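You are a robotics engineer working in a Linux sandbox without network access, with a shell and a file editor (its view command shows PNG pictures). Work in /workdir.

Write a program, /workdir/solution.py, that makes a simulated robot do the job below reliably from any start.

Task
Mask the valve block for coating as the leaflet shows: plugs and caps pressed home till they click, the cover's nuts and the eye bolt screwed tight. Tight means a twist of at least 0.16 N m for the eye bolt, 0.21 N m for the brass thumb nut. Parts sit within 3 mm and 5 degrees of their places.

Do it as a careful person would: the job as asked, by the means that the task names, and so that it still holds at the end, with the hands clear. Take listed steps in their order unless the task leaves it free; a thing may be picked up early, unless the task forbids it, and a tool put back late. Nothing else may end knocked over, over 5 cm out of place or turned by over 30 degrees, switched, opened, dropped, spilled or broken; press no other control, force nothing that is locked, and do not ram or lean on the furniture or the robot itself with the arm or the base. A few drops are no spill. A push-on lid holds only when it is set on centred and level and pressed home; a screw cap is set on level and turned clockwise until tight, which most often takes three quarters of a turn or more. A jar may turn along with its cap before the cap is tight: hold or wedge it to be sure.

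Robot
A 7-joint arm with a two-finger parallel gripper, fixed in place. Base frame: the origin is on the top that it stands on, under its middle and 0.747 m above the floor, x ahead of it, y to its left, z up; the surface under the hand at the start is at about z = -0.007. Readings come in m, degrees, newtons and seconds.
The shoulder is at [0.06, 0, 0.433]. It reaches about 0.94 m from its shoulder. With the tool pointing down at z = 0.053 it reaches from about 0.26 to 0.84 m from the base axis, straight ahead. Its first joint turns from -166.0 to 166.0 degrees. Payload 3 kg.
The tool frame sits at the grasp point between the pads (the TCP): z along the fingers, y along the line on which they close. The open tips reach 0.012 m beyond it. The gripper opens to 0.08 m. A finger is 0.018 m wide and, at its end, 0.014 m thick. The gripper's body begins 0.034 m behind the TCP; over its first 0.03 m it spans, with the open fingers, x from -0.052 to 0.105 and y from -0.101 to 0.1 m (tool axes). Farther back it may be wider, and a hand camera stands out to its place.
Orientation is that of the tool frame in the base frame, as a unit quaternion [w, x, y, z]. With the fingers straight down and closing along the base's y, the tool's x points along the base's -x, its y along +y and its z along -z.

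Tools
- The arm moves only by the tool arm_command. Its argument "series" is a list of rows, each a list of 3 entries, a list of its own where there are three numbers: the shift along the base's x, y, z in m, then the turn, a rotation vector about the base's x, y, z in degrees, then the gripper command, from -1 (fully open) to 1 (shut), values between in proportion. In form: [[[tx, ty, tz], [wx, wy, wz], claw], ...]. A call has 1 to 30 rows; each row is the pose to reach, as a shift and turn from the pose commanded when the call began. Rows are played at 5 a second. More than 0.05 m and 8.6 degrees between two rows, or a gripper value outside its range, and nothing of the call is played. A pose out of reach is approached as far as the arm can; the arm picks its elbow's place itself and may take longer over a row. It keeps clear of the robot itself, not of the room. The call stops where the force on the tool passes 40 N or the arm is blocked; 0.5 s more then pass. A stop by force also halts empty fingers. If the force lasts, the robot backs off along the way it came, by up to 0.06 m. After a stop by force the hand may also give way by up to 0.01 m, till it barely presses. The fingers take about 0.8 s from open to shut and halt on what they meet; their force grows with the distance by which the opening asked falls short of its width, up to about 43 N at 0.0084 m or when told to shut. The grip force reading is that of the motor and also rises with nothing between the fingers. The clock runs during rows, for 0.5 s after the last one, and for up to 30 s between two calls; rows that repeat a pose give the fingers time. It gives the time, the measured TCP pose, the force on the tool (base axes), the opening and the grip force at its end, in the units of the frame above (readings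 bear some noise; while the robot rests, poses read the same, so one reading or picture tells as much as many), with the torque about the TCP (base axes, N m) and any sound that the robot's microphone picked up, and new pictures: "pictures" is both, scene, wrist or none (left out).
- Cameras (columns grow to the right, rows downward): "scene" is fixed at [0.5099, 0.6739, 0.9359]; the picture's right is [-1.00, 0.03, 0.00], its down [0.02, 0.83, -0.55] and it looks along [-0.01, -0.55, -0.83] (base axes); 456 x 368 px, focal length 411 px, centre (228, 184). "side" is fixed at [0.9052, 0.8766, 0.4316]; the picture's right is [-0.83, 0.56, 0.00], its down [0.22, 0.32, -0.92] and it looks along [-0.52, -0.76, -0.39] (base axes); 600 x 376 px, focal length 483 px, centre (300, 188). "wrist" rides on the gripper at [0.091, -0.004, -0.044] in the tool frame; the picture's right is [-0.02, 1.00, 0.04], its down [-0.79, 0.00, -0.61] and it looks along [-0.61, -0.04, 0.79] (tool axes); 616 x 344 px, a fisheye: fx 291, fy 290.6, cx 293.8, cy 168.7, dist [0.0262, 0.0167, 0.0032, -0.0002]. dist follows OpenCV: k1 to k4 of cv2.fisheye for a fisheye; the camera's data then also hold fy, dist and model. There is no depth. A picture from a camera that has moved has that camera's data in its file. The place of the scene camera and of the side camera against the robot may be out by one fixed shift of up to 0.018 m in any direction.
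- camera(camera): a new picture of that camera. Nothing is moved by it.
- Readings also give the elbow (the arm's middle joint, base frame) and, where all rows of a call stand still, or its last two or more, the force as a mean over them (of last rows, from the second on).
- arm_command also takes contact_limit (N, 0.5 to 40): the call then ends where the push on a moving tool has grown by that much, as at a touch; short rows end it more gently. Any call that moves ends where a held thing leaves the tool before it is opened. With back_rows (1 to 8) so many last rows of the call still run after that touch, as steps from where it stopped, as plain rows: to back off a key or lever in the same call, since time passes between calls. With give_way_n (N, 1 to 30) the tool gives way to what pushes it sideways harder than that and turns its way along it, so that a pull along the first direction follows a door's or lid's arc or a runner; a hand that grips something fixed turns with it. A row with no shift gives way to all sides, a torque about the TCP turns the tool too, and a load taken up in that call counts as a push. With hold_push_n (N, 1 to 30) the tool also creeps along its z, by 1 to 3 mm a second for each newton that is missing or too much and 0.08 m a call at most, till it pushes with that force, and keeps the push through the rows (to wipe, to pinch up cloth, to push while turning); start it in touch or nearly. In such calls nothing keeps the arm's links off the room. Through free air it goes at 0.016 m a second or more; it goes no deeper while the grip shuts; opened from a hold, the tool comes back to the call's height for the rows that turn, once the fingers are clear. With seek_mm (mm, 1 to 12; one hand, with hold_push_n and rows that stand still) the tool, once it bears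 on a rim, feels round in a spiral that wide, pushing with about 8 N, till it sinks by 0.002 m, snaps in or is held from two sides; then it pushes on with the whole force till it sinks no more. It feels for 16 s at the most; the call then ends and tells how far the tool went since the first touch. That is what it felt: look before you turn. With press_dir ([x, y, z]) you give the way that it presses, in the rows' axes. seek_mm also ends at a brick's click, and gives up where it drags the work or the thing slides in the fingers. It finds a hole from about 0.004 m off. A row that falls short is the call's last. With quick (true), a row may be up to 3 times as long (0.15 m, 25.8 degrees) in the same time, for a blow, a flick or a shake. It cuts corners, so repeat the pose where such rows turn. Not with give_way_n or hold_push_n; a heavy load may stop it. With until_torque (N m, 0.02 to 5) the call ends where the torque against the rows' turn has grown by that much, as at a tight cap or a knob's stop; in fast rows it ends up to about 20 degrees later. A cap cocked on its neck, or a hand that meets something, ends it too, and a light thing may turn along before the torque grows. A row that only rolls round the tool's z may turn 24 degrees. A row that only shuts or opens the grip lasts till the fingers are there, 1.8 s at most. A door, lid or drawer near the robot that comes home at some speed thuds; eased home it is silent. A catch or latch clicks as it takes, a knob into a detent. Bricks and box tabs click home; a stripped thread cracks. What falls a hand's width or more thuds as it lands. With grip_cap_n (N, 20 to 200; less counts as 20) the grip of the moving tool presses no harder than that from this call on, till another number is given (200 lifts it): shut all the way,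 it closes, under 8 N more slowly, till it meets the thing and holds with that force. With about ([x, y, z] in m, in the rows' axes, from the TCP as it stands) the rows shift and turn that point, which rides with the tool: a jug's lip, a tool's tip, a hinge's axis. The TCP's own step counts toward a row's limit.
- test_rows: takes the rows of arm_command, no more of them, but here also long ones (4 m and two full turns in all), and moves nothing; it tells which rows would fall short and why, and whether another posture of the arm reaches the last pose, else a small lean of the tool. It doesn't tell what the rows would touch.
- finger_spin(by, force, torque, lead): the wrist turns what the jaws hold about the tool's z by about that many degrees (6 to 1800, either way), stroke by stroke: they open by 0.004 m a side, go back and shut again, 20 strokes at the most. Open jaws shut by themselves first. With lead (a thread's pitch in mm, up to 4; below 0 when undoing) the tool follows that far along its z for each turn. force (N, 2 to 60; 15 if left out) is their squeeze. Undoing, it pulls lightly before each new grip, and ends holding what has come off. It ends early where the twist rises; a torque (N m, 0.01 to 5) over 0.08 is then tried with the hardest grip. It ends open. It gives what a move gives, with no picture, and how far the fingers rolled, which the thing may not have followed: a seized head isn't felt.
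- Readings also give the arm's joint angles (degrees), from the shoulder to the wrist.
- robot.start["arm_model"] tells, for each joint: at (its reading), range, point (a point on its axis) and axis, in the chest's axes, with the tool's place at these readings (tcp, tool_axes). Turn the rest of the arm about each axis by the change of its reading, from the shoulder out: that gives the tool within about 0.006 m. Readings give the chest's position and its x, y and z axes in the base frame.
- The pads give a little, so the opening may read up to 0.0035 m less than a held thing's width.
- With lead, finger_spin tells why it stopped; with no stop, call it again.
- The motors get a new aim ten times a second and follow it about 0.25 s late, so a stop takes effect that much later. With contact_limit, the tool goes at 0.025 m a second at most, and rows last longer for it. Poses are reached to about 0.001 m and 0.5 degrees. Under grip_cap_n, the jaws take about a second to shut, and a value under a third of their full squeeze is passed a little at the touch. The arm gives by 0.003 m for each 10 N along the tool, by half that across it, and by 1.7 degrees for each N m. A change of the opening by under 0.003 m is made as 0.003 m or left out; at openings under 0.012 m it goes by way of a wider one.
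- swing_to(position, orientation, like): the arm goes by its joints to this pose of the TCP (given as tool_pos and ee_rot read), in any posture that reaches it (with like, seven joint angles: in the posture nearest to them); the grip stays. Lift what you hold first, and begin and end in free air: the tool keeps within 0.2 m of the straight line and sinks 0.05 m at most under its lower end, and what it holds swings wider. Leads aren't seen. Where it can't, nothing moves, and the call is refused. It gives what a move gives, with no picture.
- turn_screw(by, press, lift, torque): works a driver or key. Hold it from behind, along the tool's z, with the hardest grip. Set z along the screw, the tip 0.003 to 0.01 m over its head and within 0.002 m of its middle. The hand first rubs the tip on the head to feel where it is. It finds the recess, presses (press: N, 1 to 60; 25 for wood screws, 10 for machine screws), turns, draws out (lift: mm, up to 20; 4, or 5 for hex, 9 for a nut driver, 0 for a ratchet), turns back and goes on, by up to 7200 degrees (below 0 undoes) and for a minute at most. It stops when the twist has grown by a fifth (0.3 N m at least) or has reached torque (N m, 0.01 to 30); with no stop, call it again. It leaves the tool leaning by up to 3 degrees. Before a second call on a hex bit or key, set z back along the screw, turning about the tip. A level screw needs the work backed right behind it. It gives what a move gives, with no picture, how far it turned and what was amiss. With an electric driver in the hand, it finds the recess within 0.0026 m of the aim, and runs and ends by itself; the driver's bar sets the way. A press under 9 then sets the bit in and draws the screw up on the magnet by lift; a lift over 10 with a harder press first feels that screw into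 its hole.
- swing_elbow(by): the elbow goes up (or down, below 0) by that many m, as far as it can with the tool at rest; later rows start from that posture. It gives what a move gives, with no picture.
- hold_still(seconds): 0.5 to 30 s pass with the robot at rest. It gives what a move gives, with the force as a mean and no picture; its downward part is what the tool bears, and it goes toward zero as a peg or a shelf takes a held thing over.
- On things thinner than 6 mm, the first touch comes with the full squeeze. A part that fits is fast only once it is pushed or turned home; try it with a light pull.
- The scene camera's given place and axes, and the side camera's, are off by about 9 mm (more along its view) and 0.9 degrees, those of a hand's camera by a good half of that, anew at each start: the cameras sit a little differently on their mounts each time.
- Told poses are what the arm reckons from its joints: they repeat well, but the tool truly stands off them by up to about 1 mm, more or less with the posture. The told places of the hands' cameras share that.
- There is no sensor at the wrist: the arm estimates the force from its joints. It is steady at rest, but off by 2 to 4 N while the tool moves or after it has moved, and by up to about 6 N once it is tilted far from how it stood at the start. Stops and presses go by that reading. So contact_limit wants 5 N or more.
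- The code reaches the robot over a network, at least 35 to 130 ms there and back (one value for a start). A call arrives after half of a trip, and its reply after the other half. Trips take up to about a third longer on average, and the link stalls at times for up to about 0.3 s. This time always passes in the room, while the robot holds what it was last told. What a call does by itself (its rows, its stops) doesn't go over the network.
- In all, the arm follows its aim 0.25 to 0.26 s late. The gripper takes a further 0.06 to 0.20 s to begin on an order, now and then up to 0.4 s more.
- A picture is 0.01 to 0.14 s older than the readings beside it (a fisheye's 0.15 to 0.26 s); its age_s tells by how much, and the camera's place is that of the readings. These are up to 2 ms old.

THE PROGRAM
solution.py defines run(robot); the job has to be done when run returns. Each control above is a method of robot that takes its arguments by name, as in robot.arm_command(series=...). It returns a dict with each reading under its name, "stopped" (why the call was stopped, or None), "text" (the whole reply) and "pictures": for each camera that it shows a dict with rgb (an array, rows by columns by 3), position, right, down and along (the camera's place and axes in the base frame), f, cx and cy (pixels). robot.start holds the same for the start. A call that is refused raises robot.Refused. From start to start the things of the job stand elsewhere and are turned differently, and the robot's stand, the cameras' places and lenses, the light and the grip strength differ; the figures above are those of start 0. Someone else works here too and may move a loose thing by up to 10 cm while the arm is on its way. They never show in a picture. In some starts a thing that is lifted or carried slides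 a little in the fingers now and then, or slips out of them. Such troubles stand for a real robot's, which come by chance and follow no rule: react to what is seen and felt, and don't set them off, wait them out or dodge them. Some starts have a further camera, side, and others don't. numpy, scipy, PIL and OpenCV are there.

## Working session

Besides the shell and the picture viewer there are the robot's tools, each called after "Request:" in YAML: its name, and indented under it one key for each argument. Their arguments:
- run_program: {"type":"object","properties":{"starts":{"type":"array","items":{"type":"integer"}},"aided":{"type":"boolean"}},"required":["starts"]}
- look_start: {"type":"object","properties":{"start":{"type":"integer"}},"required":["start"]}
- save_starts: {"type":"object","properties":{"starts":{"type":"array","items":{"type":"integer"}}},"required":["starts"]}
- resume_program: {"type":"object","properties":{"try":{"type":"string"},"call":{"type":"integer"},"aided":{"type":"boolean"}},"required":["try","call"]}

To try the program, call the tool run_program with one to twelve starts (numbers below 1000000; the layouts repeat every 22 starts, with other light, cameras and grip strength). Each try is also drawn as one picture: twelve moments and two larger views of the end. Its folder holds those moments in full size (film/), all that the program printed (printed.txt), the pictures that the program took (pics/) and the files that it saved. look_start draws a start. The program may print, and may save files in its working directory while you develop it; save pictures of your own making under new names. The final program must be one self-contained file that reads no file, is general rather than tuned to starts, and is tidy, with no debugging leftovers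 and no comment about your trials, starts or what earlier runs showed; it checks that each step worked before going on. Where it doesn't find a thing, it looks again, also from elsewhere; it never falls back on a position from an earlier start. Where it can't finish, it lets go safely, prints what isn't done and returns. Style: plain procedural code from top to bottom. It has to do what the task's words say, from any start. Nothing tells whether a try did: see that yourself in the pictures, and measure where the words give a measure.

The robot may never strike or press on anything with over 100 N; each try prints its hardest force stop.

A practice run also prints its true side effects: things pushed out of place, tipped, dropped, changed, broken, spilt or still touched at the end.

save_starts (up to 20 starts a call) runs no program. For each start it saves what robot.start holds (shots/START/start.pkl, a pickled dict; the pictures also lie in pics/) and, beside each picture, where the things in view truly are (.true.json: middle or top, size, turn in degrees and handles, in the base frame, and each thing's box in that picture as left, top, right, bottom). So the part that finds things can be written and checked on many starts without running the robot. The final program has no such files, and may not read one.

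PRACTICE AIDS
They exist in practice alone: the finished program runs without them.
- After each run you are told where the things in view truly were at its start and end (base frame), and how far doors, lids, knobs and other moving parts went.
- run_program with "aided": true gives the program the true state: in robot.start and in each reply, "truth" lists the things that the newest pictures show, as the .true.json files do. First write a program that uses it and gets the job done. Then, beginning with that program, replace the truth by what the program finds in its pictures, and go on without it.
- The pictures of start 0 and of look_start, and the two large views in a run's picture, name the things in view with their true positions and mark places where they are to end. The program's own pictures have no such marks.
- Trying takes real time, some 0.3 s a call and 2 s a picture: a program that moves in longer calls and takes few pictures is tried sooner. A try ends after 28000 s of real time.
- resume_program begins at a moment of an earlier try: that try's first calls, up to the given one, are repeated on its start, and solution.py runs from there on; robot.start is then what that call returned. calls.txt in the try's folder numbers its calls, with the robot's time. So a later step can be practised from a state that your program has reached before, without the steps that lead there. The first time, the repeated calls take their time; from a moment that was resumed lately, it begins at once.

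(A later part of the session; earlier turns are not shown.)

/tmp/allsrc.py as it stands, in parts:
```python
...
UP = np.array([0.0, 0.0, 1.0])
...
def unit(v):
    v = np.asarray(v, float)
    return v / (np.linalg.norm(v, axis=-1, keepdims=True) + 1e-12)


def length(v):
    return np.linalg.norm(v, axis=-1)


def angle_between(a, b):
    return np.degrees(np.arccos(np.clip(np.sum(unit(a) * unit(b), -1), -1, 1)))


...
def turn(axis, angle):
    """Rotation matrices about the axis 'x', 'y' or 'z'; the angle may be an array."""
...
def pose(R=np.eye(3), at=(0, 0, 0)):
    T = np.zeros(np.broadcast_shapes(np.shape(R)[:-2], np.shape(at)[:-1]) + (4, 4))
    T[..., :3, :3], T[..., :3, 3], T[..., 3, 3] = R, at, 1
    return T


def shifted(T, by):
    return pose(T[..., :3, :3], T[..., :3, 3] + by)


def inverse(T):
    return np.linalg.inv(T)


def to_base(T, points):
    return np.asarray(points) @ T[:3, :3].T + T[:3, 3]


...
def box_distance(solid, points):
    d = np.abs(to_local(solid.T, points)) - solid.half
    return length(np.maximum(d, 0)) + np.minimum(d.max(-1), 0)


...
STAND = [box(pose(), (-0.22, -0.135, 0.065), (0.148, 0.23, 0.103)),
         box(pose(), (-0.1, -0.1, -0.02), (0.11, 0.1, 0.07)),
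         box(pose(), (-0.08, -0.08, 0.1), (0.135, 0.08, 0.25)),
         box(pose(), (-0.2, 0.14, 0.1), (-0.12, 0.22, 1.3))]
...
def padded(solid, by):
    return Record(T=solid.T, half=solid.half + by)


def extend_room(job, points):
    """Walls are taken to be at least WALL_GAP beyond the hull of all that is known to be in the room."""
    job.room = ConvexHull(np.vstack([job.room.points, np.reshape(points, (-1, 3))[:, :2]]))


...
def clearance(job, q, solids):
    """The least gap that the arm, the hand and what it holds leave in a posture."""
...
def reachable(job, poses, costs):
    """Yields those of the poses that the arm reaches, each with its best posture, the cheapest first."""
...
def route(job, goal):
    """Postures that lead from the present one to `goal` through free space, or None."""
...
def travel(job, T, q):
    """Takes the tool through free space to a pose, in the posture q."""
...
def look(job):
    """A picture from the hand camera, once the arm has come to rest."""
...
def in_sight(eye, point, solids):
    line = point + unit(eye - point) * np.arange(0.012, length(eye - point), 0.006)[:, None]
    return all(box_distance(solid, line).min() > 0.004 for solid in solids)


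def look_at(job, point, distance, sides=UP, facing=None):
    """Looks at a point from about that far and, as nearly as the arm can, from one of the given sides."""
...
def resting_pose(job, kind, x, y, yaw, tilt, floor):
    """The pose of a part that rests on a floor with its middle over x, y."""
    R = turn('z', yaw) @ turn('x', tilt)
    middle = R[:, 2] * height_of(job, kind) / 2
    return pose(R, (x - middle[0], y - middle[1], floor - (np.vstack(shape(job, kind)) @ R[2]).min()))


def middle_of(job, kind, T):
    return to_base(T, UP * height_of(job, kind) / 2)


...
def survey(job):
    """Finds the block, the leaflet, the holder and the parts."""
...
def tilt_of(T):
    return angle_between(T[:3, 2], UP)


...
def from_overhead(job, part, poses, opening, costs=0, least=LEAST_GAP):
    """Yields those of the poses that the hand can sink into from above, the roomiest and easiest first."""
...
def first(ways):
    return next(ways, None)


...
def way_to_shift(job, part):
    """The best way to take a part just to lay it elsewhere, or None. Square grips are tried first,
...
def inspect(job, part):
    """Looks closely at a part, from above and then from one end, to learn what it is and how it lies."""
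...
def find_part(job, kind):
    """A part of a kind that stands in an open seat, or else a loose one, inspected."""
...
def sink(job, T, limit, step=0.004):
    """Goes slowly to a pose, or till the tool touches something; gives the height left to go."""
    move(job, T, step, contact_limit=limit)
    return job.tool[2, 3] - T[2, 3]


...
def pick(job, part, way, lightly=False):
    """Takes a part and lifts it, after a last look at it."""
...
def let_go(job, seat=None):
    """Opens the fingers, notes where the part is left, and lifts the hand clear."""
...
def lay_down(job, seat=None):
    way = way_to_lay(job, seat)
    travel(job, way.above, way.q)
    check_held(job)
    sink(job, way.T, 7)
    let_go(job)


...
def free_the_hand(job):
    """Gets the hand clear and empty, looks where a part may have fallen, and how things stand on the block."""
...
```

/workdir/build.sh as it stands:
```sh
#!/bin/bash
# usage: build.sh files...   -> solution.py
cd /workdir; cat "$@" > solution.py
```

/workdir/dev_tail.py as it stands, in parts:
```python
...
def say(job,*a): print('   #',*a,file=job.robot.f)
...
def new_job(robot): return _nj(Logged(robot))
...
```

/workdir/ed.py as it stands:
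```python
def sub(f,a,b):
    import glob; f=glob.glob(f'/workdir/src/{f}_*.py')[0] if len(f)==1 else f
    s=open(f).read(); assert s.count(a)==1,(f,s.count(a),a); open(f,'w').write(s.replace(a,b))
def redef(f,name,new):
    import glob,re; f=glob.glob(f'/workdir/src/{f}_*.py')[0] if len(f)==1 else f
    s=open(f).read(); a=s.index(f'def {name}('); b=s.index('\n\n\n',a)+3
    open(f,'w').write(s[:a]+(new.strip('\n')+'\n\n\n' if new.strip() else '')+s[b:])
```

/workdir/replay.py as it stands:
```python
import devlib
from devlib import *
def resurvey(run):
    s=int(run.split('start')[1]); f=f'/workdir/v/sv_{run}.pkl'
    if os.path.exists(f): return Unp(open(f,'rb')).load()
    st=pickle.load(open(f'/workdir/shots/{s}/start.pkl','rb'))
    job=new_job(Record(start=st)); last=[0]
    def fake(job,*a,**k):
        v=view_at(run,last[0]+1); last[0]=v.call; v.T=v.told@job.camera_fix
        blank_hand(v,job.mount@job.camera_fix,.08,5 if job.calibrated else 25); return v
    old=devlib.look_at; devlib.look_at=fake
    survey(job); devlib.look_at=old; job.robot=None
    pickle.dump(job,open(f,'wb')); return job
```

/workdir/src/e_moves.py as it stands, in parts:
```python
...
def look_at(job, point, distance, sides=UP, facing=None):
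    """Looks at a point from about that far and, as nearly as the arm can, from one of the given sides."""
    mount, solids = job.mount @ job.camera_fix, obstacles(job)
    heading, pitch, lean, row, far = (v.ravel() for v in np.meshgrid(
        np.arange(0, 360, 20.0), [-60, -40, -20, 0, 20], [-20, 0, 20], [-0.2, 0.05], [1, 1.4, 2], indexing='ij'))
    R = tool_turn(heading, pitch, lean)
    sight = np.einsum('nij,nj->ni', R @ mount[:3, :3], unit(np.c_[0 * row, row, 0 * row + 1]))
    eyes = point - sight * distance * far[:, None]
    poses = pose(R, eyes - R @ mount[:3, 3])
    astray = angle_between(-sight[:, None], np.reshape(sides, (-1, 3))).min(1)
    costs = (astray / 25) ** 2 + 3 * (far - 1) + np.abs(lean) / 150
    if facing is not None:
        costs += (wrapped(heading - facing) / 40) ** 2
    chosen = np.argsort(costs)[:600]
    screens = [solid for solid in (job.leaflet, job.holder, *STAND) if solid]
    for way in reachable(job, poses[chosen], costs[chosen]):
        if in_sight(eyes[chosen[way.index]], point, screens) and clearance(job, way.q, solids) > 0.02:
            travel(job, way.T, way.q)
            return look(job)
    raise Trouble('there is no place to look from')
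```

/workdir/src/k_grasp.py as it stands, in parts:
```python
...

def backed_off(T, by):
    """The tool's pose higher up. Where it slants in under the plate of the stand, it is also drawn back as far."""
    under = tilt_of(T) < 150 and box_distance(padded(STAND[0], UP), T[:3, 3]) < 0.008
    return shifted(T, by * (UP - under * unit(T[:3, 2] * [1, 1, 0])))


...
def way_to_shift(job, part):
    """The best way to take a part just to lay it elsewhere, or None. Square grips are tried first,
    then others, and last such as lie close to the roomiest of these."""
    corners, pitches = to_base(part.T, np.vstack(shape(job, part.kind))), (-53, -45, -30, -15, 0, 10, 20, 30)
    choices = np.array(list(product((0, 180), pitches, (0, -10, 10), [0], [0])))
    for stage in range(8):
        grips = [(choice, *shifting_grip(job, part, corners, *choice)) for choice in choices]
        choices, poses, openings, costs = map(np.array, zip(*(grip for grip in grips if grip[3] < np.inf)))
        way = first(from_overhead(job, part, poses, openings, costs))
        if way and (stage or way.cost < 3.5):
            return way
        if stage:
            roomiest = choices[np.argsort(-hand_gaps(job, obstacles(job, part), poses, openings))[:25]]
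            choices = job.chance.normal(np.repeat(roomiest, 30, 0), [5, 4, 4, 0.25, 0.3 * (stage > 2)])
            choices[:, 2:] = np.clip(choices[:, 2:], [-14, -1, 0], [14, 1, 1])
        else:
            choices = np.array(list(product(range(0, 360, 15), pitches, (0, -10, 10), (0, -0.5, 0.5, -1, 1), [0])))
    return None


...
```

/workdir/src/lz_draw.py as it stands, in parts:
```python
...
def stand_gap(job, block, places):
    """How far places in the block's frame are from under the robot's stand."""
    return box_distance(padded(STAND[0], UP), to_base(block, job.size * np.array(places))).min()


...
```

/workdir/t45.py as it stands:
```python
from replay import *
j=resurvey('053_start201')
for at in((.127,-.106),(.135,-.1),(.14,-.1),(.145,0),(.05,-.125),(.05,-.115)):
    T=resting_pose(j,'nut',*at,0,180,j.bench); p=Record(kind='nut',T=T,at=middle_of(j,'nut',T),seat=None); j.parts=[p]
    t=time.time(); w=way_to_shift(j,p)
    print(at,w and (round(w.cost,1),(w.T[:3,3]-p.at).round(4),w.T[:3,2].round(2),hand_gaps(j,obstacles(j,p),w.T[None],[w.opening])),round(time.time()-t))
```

```bash
cd /workdir; grep -v "#" runs/055_start201/log.txt | awk '{print $3}' | sort | uniq -c; grep -i "heard\|stopped" runs/055_start201/log.txt | head -5 | cut -c1-200; cat > m11.py <<'EOF'

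def run(robot):
    job=new_job(robot); survey(job); job.deadline=900
    for kind,at in (('nut',(.128,-.107)),('cap',(.1,-.12)),('green',(.135,-.1))):
      try:
        p=find_part(job,kind); real=p.T,p.at; found=None
        for yaw in (-45,135,0,90,-90,180):
            p.T=resting_pose(job,kind,*at,yaw,tilt_of(real[0]),job.bench); p.at=middle_of(job,kind,p.T)
            w=way_to_shift(job,p); G=w and inverse(p.T)@w.T
            p.T,p.at=real
            take=w and first(from_overhead(job,p,[p.T@pose(turn('z',s))@G for s in range(0,360 if kind=='nut' else 1,20)],w.opening))
            if take: break
        if not take: print(kind,'no setup'); continue
        pick(job,p,take); travel(job,w.above,w.q); sink(job,w.T,7); let_go(job)
        say(job,'laid',kind); free_the_hand(job)
        inspect(job,p); print(kind,'lies at',p.at)
        w=way_to_shift(job,p)
        if not w: print(kind,'no way'); continue
        pick(job,p,w); lay_down(job); inspect(job,p); print(kind,'now at',p.at)
      except Trouble as e:
        print(kind,'TROUBLE',e); free_the_hand(job)
EOF
./build.sh src/*.py dev_tail.py m11.py
```

```text
      2 arm_c
     57 hold_
     73 swing
```

Request:
run_program:
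  starts: [191,169,195,173,198]

```text
start 191: the program ran to its end; ended at 226 s after 115 calls; force stops 0; side effects: none; picture: runs/056_start191/film.png
truly, at the start (base frame, m): flange cover middle [0.282, -0.144, -0.003], turned 56.0 degrees; red masking plug middle [0.587, -0.293, 0.004], turned 20.0 degrees; red masking plug middle [0.771, -0.294, 0.004], turned 158.0 degrees; blue masking plug middle [0.517, -0.206, 0.0], turned 156.0 degrees; blue masking plug middle [0.663, -0.079, 0.0], turned -4.0 degrees; blue masking plug middle [0.522, -0.335, 0.0], turned -120.0 degrees; green masking plug middle [0.38, -0.229, -0.001], turned -80.0 degrees; green masking plug middle [0.589, -0.376, -0.001], turned -69.0 degrees; yellow stud cap middle [0.717, -0.37, -0.001], turned -163.0 degrees; yellow stud cap middle [0.741, -0.057, -0.001], turned -19.0 degrees; yellow stud cap middle [0.418, -0.173, -0.001], turned 170.0 degrees; yellow stud cap middle [0.83, -0.09, -0.001], turned 15.0 degrees; brass thumb nut middle [0.3, 0.105, 0.0], turned -138.0 degrees; brass thumb nut middle [0.249, 0.142, 0.0], turned 93.0 degrees; eye bolt middle [0.657, -0.383, -0.001], turned 108.0 degrees; valve block middle [0.463, -0.08, 0.026], turned -14.0 degrees
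truly, at the end (base frame, m): flange cover middle [0.282, -0.144, -0.003], turned 56.0 degrees; red masking plug middle [0.587, -0.293, 0.004], turned 20.0 degrees; red masking plug middle [0.771, -0.294, 0.004], turned 158.0 degrees; blue masking plug middle [0.517, -0.206, 0.0], turned 156.0 degrees; blue masking plug middle [0.663, -0.079, 0.0], turned -4.0 degrees; blue masking plug middle [0.522, -0.335, 0.0], turned -120.0 degrees; green masking plug middle [0.38, -0.229, -0.001], turned -80.0 degrees; green masking plug middle [0.589, -0.376, -0.001], turned -69.0 degrees; yellow stud cap middle [0.717, -0.37, -0.001], turned -163.0 degrees; yellow stud cap middle [0.741, -0.057, -0.001], turned -19.0 degrees; yellow stud cap middle [0.418, -0.173, -0.001], turned 170.0 degrees; yellow stud cap middle [0.83, -0.09, -0.001], turned 15.0 degrees; brass thumb nut middle [0.083, -0.133, 0.0], turned -106.0 degrees; brass thumb nut middle [0.249, 0.142, 0.0], turned 93.0 degrees; eye bolt middle [0.657, -0.383, -0.001], turned 108.0 degrees; valve block middle [0.463, -0.08, 0.026], turned -14.0 degrees
nut lies at [ 0.128  -0.1057 -0.0005]
nut TROUBLE the nut is not between the fingers
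cap no setup
green no setup

start 169: the program ran to its end; ended at 242 s after 124 calls; force stops 0; side effects: none; picture: runs/056_start169/film.png
truly, at the start (base frame, m): flange cover middle [0.282, -0.144, -0.003], turned 56.0 degrees; red masking plug middle [0.587, -0.293, 0.004], turned 20.0 degrees; red masking plug middle [0.771, -0.294, 0.004], turned 158.0 degrees; blue masking plug middle [0.517, -0.206, 0.0], turned 156.0 degrees; blue masking plug middle [0.663, -0.079, 0.0], turned -4.0 degrees; blue masking plug middle [0.522, -0.335, 0.0], turned -120.0 degrees; green masking plug middle [0.38, -0.229, -0.001], turned -80.0 degrees; green masking plug middle [0.589, -0.376, -0.001], turned -69.0 degrees; yellow stud cap middle [0.717, -0.37, -0.001], turned -163.0 degrees; yellow stud cap middle [0.741, -0.057, -0.001], turned -19.0 degrees; yellow stud cap middle [0.418, -0.173, -0.001], turned 170.0 degrees; yellow stud cap middle [0.83, -0.09, -0.001], turned 15.0 degrees; brass thumb nut middle [0.3, 0.105, 0.0], turned -138.0 degrees; brass thumb nut middle [0.249, 0.142, 0.0], turned 93.0 degrees; eye bolt middle [0.657, -0.383, -0.001], turned 108.0 degrees; leaflet middle [0.505, 0.212, 0.134], turned -34.0 degrees
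truly, at the end (base frame, m): flange cover middle [0.282, -0.144, -0.003], turned 56.0 degrees; red masking plug middle [0.587, -0.293, 0.004], turned 20.0 degrees; red masking plug middle [0.771, -0.294, 0.004], turned 158.0 degrees; blue masking plug middle [0.517, -0.206, 0.0], turned 156.0 degrees; blue masking plug middle [0.663, -0.079, 0.0], turned -4.0 degrees; blue masking plug middle [0.522, -0.335, 0.0], turned -120.0 degrees; green masking plug middle [0.38, -0.229, -0.001], turned -80.0 degrees; green masking plug middle [0.589, -0.376, -0.001], turned -69.0 degrees; yellow stud cap middle [0.717, -0.37, -0.001], turned -163.0 degrees; yellow stud cap middle [0.741, -0.057, -0.001], turned -19.0 degrees; yellow stud cap middle [0.418, -0.173, -0.001], turned 170.0 degrees; yellow stud cap middle [0.83, -0.09, -0.001], turned 15.0 degrees; brass thumb nut middle [0.454, -0.278, 0.0], turned -88.0 degrees; brass thumb nut middle [0.249, 0.142, 0.0], turned 93.0 degrees; eye bolt middle [0.657, -0.383, -0.001], turned 108.0 degrees; valve block middle [0.463, -0.08, 0.026], turned -14.0 degrees
nut lies at [ 0.1272 -0.1072 -0.0003]
nut now at [ 0.4544 -0.2778 -0.0003]
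cap no setup
green no setup

start 195: the program ran to its end; ended at 235 s after 154 calls; force stops 0; side effects: none; picture: runs/056_start195/film.png
truly, at the start (base frame, m): flange cover middle [0.102, 0.51, 0.006], turned -71.0 degrees; red masking plug middle [0.389, -0.131, 0.013], turned -92.0 degrees; red masking plug middle [0.607, -0.074, 0.013], turned 113.0 degrees; blue masking plug middle [0.633, -0.273, 0.009], turned 17.0 degrees; blue masking plug middle [0.336, -0.159, 0.009], turned -17.0 degrees; blue masking plug middle [0.562, -0.26, 0.009], turned -144.0 degrees; green masking plug middle [0.697, -0.201, 0.007], turned 39.0 degrees; green masking plug middle [0.452, -0.128, 0.007], turned 60.0 degrees; yellow stud cap middle [0.243, -0.007, 0.007], turned 74.0 degrees; yellow stud cap middle [0.283, 0.221, 0.007], turned 72.0 degrees; yellow stud cap middle [0.39, 0.306, 0.007], turned 174.0 degrees; yellow stud cap middle [0.656, -0.322, 0.007], turned -89.0 degrees; brass thumb nut middle [0.523, -0.387, 0.009], turned -15.0 degrees; brass thumb nut middle [0.434, -0.265, 0.009], turned 72.0 degrees; eye bolt middle [0.392, -0.24, 0.007], turned 121.0 degrees; plug holder middle [0.572, -0.149, 0.011], turned 137.0 degrees
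truly, at the end (base frame, m): flange cover middle [0.102, 0.51, 0.006], turned -71.0 degrees; red masking plug middle [0.389, -0.131, 0.013], turned -92.0 degrees; red masking plug middle [0.607, -0.074, 0.013], turned 113.0 degrees; blue masking plug middle [0.633, -0.273, 0.009], turned 17.0 degrees; blue masking plug middle [0.336, -0.159, 0.009], turned -17.0 degrees; blue masking plug middle [0.562, -0.26, 0.009], turned -144.0 degrees; green masking plug middle [0.697, -0.201, 0.007], turned 39.0 degrees; green masking plug middle [0.452, -0.128, 0.007], turned 60.0 degrees; yellow stud cap middle [0.101, -0.123, 0.007], turned -46.0 degrees; yellow stud cap middle [0.283, 0.221, 0.007], turned 72.0 degrees; yellow stud cap middle [0.39, 0.306, 0.007], turned 174.0 degrees; yellow stud cap middle [0.656, -0.322, 0.007], turned -89.0 degrees; brass thumb nut middle [0.523, -0.387, 0.009], turned -15.0 degrees; brass thumb nut middle [0.234, 0.333, 0.009], turned -154.0 degrees; eye bolt middle [0.392, -0.24, 0.007], turned 121.0 degrees; plug holder middle [0.572, -0.149, 0.011], turned 137.0 degrees
nut lies at [ 0.1274 -0.1071  0.0083]
nut now at [0.2342 0.3323 0.0083]
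cap TROUBLE there is no place to look from
green no setup

start 173: the program ran to its end; ended at 220 s after 130 calls; force stops 0; side effects: none; picture: runs/056_start173/film.png
truly, at the start (base frame, m): flange cover middle [0.102, 0.51, 0.006], turned -71.0 degrees; red masking plug middle [0.389, -0.131, 0.013], turned -92.0 degrees; red masking plug middle [0.607, -0.074, 0.013], turned 113.0 degrees; blue masking plug middle [0.633, -0.273, 0.009], turned 17.0 degrees; blue masking plug middle [0.336, -0.159, 0.009], turned -17.0 degrees; blue masking plug middle [0.562, -0.26, 0.009], turned -144.0 degrees; green masking plug middle [0.697, -0.201, 0.007], turned 39.0 degrees; green masking plug middle [0.452, -0.128, 0.007], turned 60.0 degrees; yellow stud cap middle [0.243, -0.007, 0.007], turned 74.0 degrees; yellow stud cap middle [0.283, 0.221, 0.007], turned 72.0 degrees; yellow stud cap middle [0.39, 0.306, 0.007], turned 174.0 degrees; yellow stud cap middle [0.656, -0.322, 0.007], turned -89.0 degrees; brass thumb nut middle [0.523, -0.387, 0.009], turned -15.0 degrees; brass thumb nut middle [0.434, -0.265, 0.009], turned 72.0 degrees; eye bolt middle [0.392, -0.24, 0.007], turned 121.0 degrees; leaflet middle [0.656, 0.18, 0.142], turned -46.0 degrees
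truly, at the end (base frame, m): flange cover middle [0.102, 0.51, 0.006], turned -71.0 degrees; red masking plug middle [0.389, -0.131, 0.013], turned -92.0 degrees; red masking plug middle [0.607, -0.074, 0.013], turned 113.0 degrees; blue masking plug middle [0.633, -0.273, 0.009], turned 17.0 degrees; blue masking plug middle [0.336, -0.159, 0.009], turned -17.0 degrees; blue masking plug middle [0.562, -0.26, 0.009], turned -144.0 degrees; green masking plug middle [0.697, -0.201, 0.007], turned 39.0 degrees; green masking plug middle [0.452, -0.128, 0.007], turned 60.0 degrees; yellow stud cap middle [0.183, 0.024, 0.007], turned 58.0 degrees; yellow stud cap middle [0.283, 0.221, 0.007], turned 72.0 degrees; yellow stud cap middle [0.39, 0.306, 0.007], turned 174.0 degrees; yellow stud cap middle [0.656, -0.322, 0.007], turned -89.0 degrees; brass thumb nut middle [0.523, -0.387, 0.009], turned -15.0 degrees; brass thumb nut middle [0.233, 0.338, 0.009], turned 147.0 degrees; eye bolt middle [0.392, -0.24, 0.007], turned 121.0 degrees; plug holder middle [0.572, -0.149, 0.011], turned 137.0 degrees
nut lies at [ 0.128  -0.107   0.0078]
nut now at [0.2332 0.3383 0.0078]
cap no setup
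green no setup

start 198: the program ran to its end; ended at 170 s after 92 calls; force stops 0; side effects: none; picture: runs/056_start198/film.png
truly, at the start (base frame, m): flange cover middle [0.372, 0.278, -0.001], turned -148.0 degrees; red masking plug middle [0.263, 0.058, 0.006], turned -105.0 degrees; red masking plug middle [0.301, 0.184, 0.006], turned -90.0 degrees; blue masking plug middle [0.396, -0.001, 0.002], turned -71.0 degrees; blue masking plug middle [0.535, -0.034, 0.002], turned 147.0 degrees; blue masking plug middle [0.257, -0.032, 0.002], turned 137.0 degrees; green masking plug middle [0.401, -0.2, 0.001], turned -160.0 degrees; green masking plug middle [0.237, -0.188, 0.0], turned -33.0 degrees; yellow stud cap middle [0.352, -0.276, 0.001], turned -134.0 degrees; yellow stud cap middle [0.814, 0.333, 0.001], turned 55.0 degrees; yellow stud cap middle [0.497, 0.244, 0.001], turned 54.0 degrees; yellow stud cap middle [0.478, 0.362, 0.001], turned 35.0 degrees; brass thumb nut middle [0.381, 0.076, 0.002], turned 30.0 degrees; brass thumb nut middle [0.197, -0.25, 0.002], turned 51.0 degrees; eye bolt middle [0.473, -0.091, 0.001], turned 8.0 degrees; plug holder middle [0.328, -0.096, 0.004], turned -127.0 degrees
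truly, at the end (base frame, m): flange cover middle [0.372, 0.278, -0.001], turned -148.0 degrees; red masking plug middle [0.263, 0.058, 0.006], turned -105.0 degrees; red masking plug middle [0.301, 0.184, 0.006], turned -90.0 degrees; blue masking plug middle [0.396, -0.001, 0.002], turned -71.0 degrees; blue masking plug middle [0.535, -0.034, 0.002], turned 147.0 degrees; blue masking plug middle [0.257, -0.032, 0.002], turned 137.0 degrees; green masking plug middle [0.401, -0.2, 0.001], turned -160.0 degrees; green masking plug middle [0.237, -0.188, 0.0], turned -33.0 degrees; yellow stud cap middle [0.352, -0.276, 0.001], turned -134.0 degrees; yellow stud cap middle [0.814, 0.333, 0.001], turned 55.0 degrees; yellow stud cap middle [0.497, 0.244, 0.001], turned 54.0 degrees; yellow stud cap middle [0.478, 0.362, 0.001], turned 35.0 degrees; brass thumb nut middle [0.27, -0.009, 0.002], turned 115.0 degrees; brass thumb nut middle [0.197, -0.25, 0.002], turned 51.0 degrees; eye bolt middle [0.473, -0.091, 0.001], turned 8.0 degrees; plug holder middle [0.328, -0.096, 0.004], turned -127.0 degrees
nut TROUBLE a swing ended short: the held thing left the tool; the commanded pose is now the measured one
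While freeing the hand: there is no place to look from.
cap no setup
green no setup
```

```bash
cd /workdir && cat > e_.py <<'EOF'
from ed import *
redef('k','backed_off','''def plate_gap(points):
    """How far points are from under the plate of the robot's stand."""
    return box_distance(padded(STAND[0], UP), points).min()


def backed_off(T, by):
    """The tool's pose higher up. Where it slants in under the plate, it is also drawn back as far."""
    under = tilt_of(T) < 150 and plate_gap(T[:3, 3]) < 0.008
    return shifted(T, by * (UP - under * unit(T[:3, 2] * [1, 1, 0])))
''')
sub('/workdir/src/lz_draw.py',"return box_distance(padded(STAND[0], UP), to_base(block, job.size * np.array(places))).min()","return plate_gap(to_base(block, job.size * np.array(places)))")
sub('k',"0.3 * (stage > 2)])","0.3 * is_covered])")
sub('k',"    for stage in range(8):\n","    is_covered = plate_gap(part.at) < 0.005\n    for stage in range(9 if is_covered else 6):\n")
sub('e','''    chosen = np.argsort(costs)[:600]
    screens = [solid for solid in (job.leaflet, job.holder, *STAND) if solid]
    for way in reachable(job, poses[chosen], costs[chosen]):
        if in_sight(eyes[chosen[way.index]], point, screens) and clearance(job, way.q, solids) > 0.02:
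            travel(job, way.T, way.q)
            return look(job)
''','''    screens = [solid for solid in (job.leaflet, job.holder, *STAND) if solid]
    for chosen in np.split(np.argsort(costs), [600]):
        for way in reachable(job, poses[chosen], costs[chosen]):
            if in_sight(eyes[chosen[way.index]], point, screens) and clearance(job, way.q, solids) > 0.02:
                travel(job, way.T, way.q)
                return look(job)
''')
EOF
python3 e_.py; python3 t45.py | sed 's/np.float64//g' & cat > t43.py <<'EOF'
from replay import *
j=resurvey('053_start201'); j.opening=.03; j.parts=[]
devlib.travel=lambda job,T,q: print('would go',T[:3,3],'sight',round(angle_between((T@job.mount)[:3,3]-at,UP)),round(length((T@job.mount)[:3,3]-at),2),route(job,q) is not None)
devlib.look=lambda job: None
for at in ([.101,-.123,.007],[.05,-.12,0],[.135,0,0],[.12,.2,0],[.0,-.12,0]):
    at=np.array(at); extend_room(j,at)
    try: look_at(j,at,.15)
    except Trouble as e: print(e)
EOF
python3 t43.py; wait; grep -n "laid cap" -A12 runs/056_start195/log.txt | cut -c1-150
```

```text
would go [ 0.1145 -0.2103  0.06  ] sight 18 0.16 True
would go [ 0.0635 -0.2073  0.053 ] sight 18 0.16 True
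would go [ 0.2053 -0.0618  0.0935] sight 24 0.22 True
would go [0.2004 0.2416 0.0492] sight 28 0.16 True
would go [ 0.027  -0.2064  0.0492] sight 28 0.16 True
(0.127, -0.106) ((7.0), array([ 0.0049, -0.0053,  0.0127]), array([-0.62,  0.55, -0.55]), array([0.0008])) 5
(0.135, -0.1) ((5.5), array([ 0.0053, -0.006 ,  0.0124]), array([-0.61,  0.55, -0.57]), array([0.0017])) 5
(0.14, -0.1) ((4.9), array([ 0.0057, -0.0057,  0.0118]), array([-0.64,  0.49, -0.59]), array([0.002])) 2
(0.145, 0) ((7.5), array([ 0.008 , -0.    ,  0.0111]), array([-0.83, -0.04, -0.56]), array([0.0008])) 6
(0.05, -0.125) ((5.4), array([0.0001, 0.0015, 0.0133]), array([ 0.02,  0.74, -0.67]), array([0.002])) 5
(0.05, -0.115) ((6.1), array([-0.0001, -0.0051,  0.0125]), array([ 0.01,  0.71, -0.71]), array([0.0016])) 6
103:   # laid cap
104-136 210.0 arm_c {'rows': (5, [0.0, 0.0, 55.9], 0.0, 0.17)} [0.11, -0.1583, 0.1101] F [0.9, -1.3, 1.7] M 0.2 o 0.0333 0.0
105-137 213.4 swing {'q': [17, 26, 6, 128, -29, 63, -14], 'dq': 0, 'err': 0.8} [0.4618, 0.109, 0.1555] F [3.1, 0.4, 0.1] M -0.06 o 0.0333 0.0
106-   # block_by_holes 9 [0.26 0.06] 0.01
107-140 218.6 swing {'q': [-52, 21, -1, 155, -10, 47, -31], 'dq': 1, 'err': 0.7} [0.179, -0.1843, 0.1081] F [1.3, -1.2, -0.2] M 0.12 o 0.0333 0.2
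108-   # likeliest 1 cap 0.96 tilt 90 [0.102, -0.124, 0.007]
109-   # TROUBLE in inspect there is no place to look from
110-143 221.8 arm_c {'rows': (1, [0.0, 0.0, 2.9], 0.0, 0.17)} [0.179, -0.1842, 0.1113] F [1.5, 1.3, -2.0] M 0.24 o 0.0333 0.0
111-144 224.7 swing {'q': [18, 26, 6, 128, -28, 63, -15], 'dq': 0, 'err': 0.8} [0.4625, 0.11, 0.1552] F [1.5, 1.9, -1.0] M 0.03 o 0.0333 0.0
112-   # block_by_holes 10 [-0.34  0.05] 0.01
113-147 227.5 swing {'q': [4, 36, -5, 120, -27, 57, -20], 'dq': 1, 'err': 0.9} [0.5147, -0.0752, 0.1097] F [1.3, 0.2, 1.4] M 0.0 o 0.0333 0.1
114-148 228.4 swing {'q': [2, 41, -6, 122, -29, 52, -19], 'dq': 1, 'err': 0.8} [0.485, -0.1, 0.0638] F [1.8, -0.4, 0.1] M 0.07 o 0.0333 0.0
115-   # likeliest 1 green 0.95 tilt 96 [0.452, -0.129, 0.007]
```

```bash
cd /workdir && ./build.sh src/*.py && python3 lint.py | cut -c1-150 | grep -v "top \(solid\|_\|x\|y\)$" && python3 -c "import solution" && cp solution.py good/final_b.py
```

```text
unused top ['run']
set never read ['atol', 'contact_limit', 'default', 'endpoint', 'f_scale', 'fatol', 'grip_cap_n', 'hold_push_n', 'indexing', 'indices', 'initial_simpl
long []
words [(2220, "print(f'While freeing the hand: {trouble}.')"), (2236, "print(f'Trying again, since {trouble}.')"), (2247, "print(f'Looking over the be
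```

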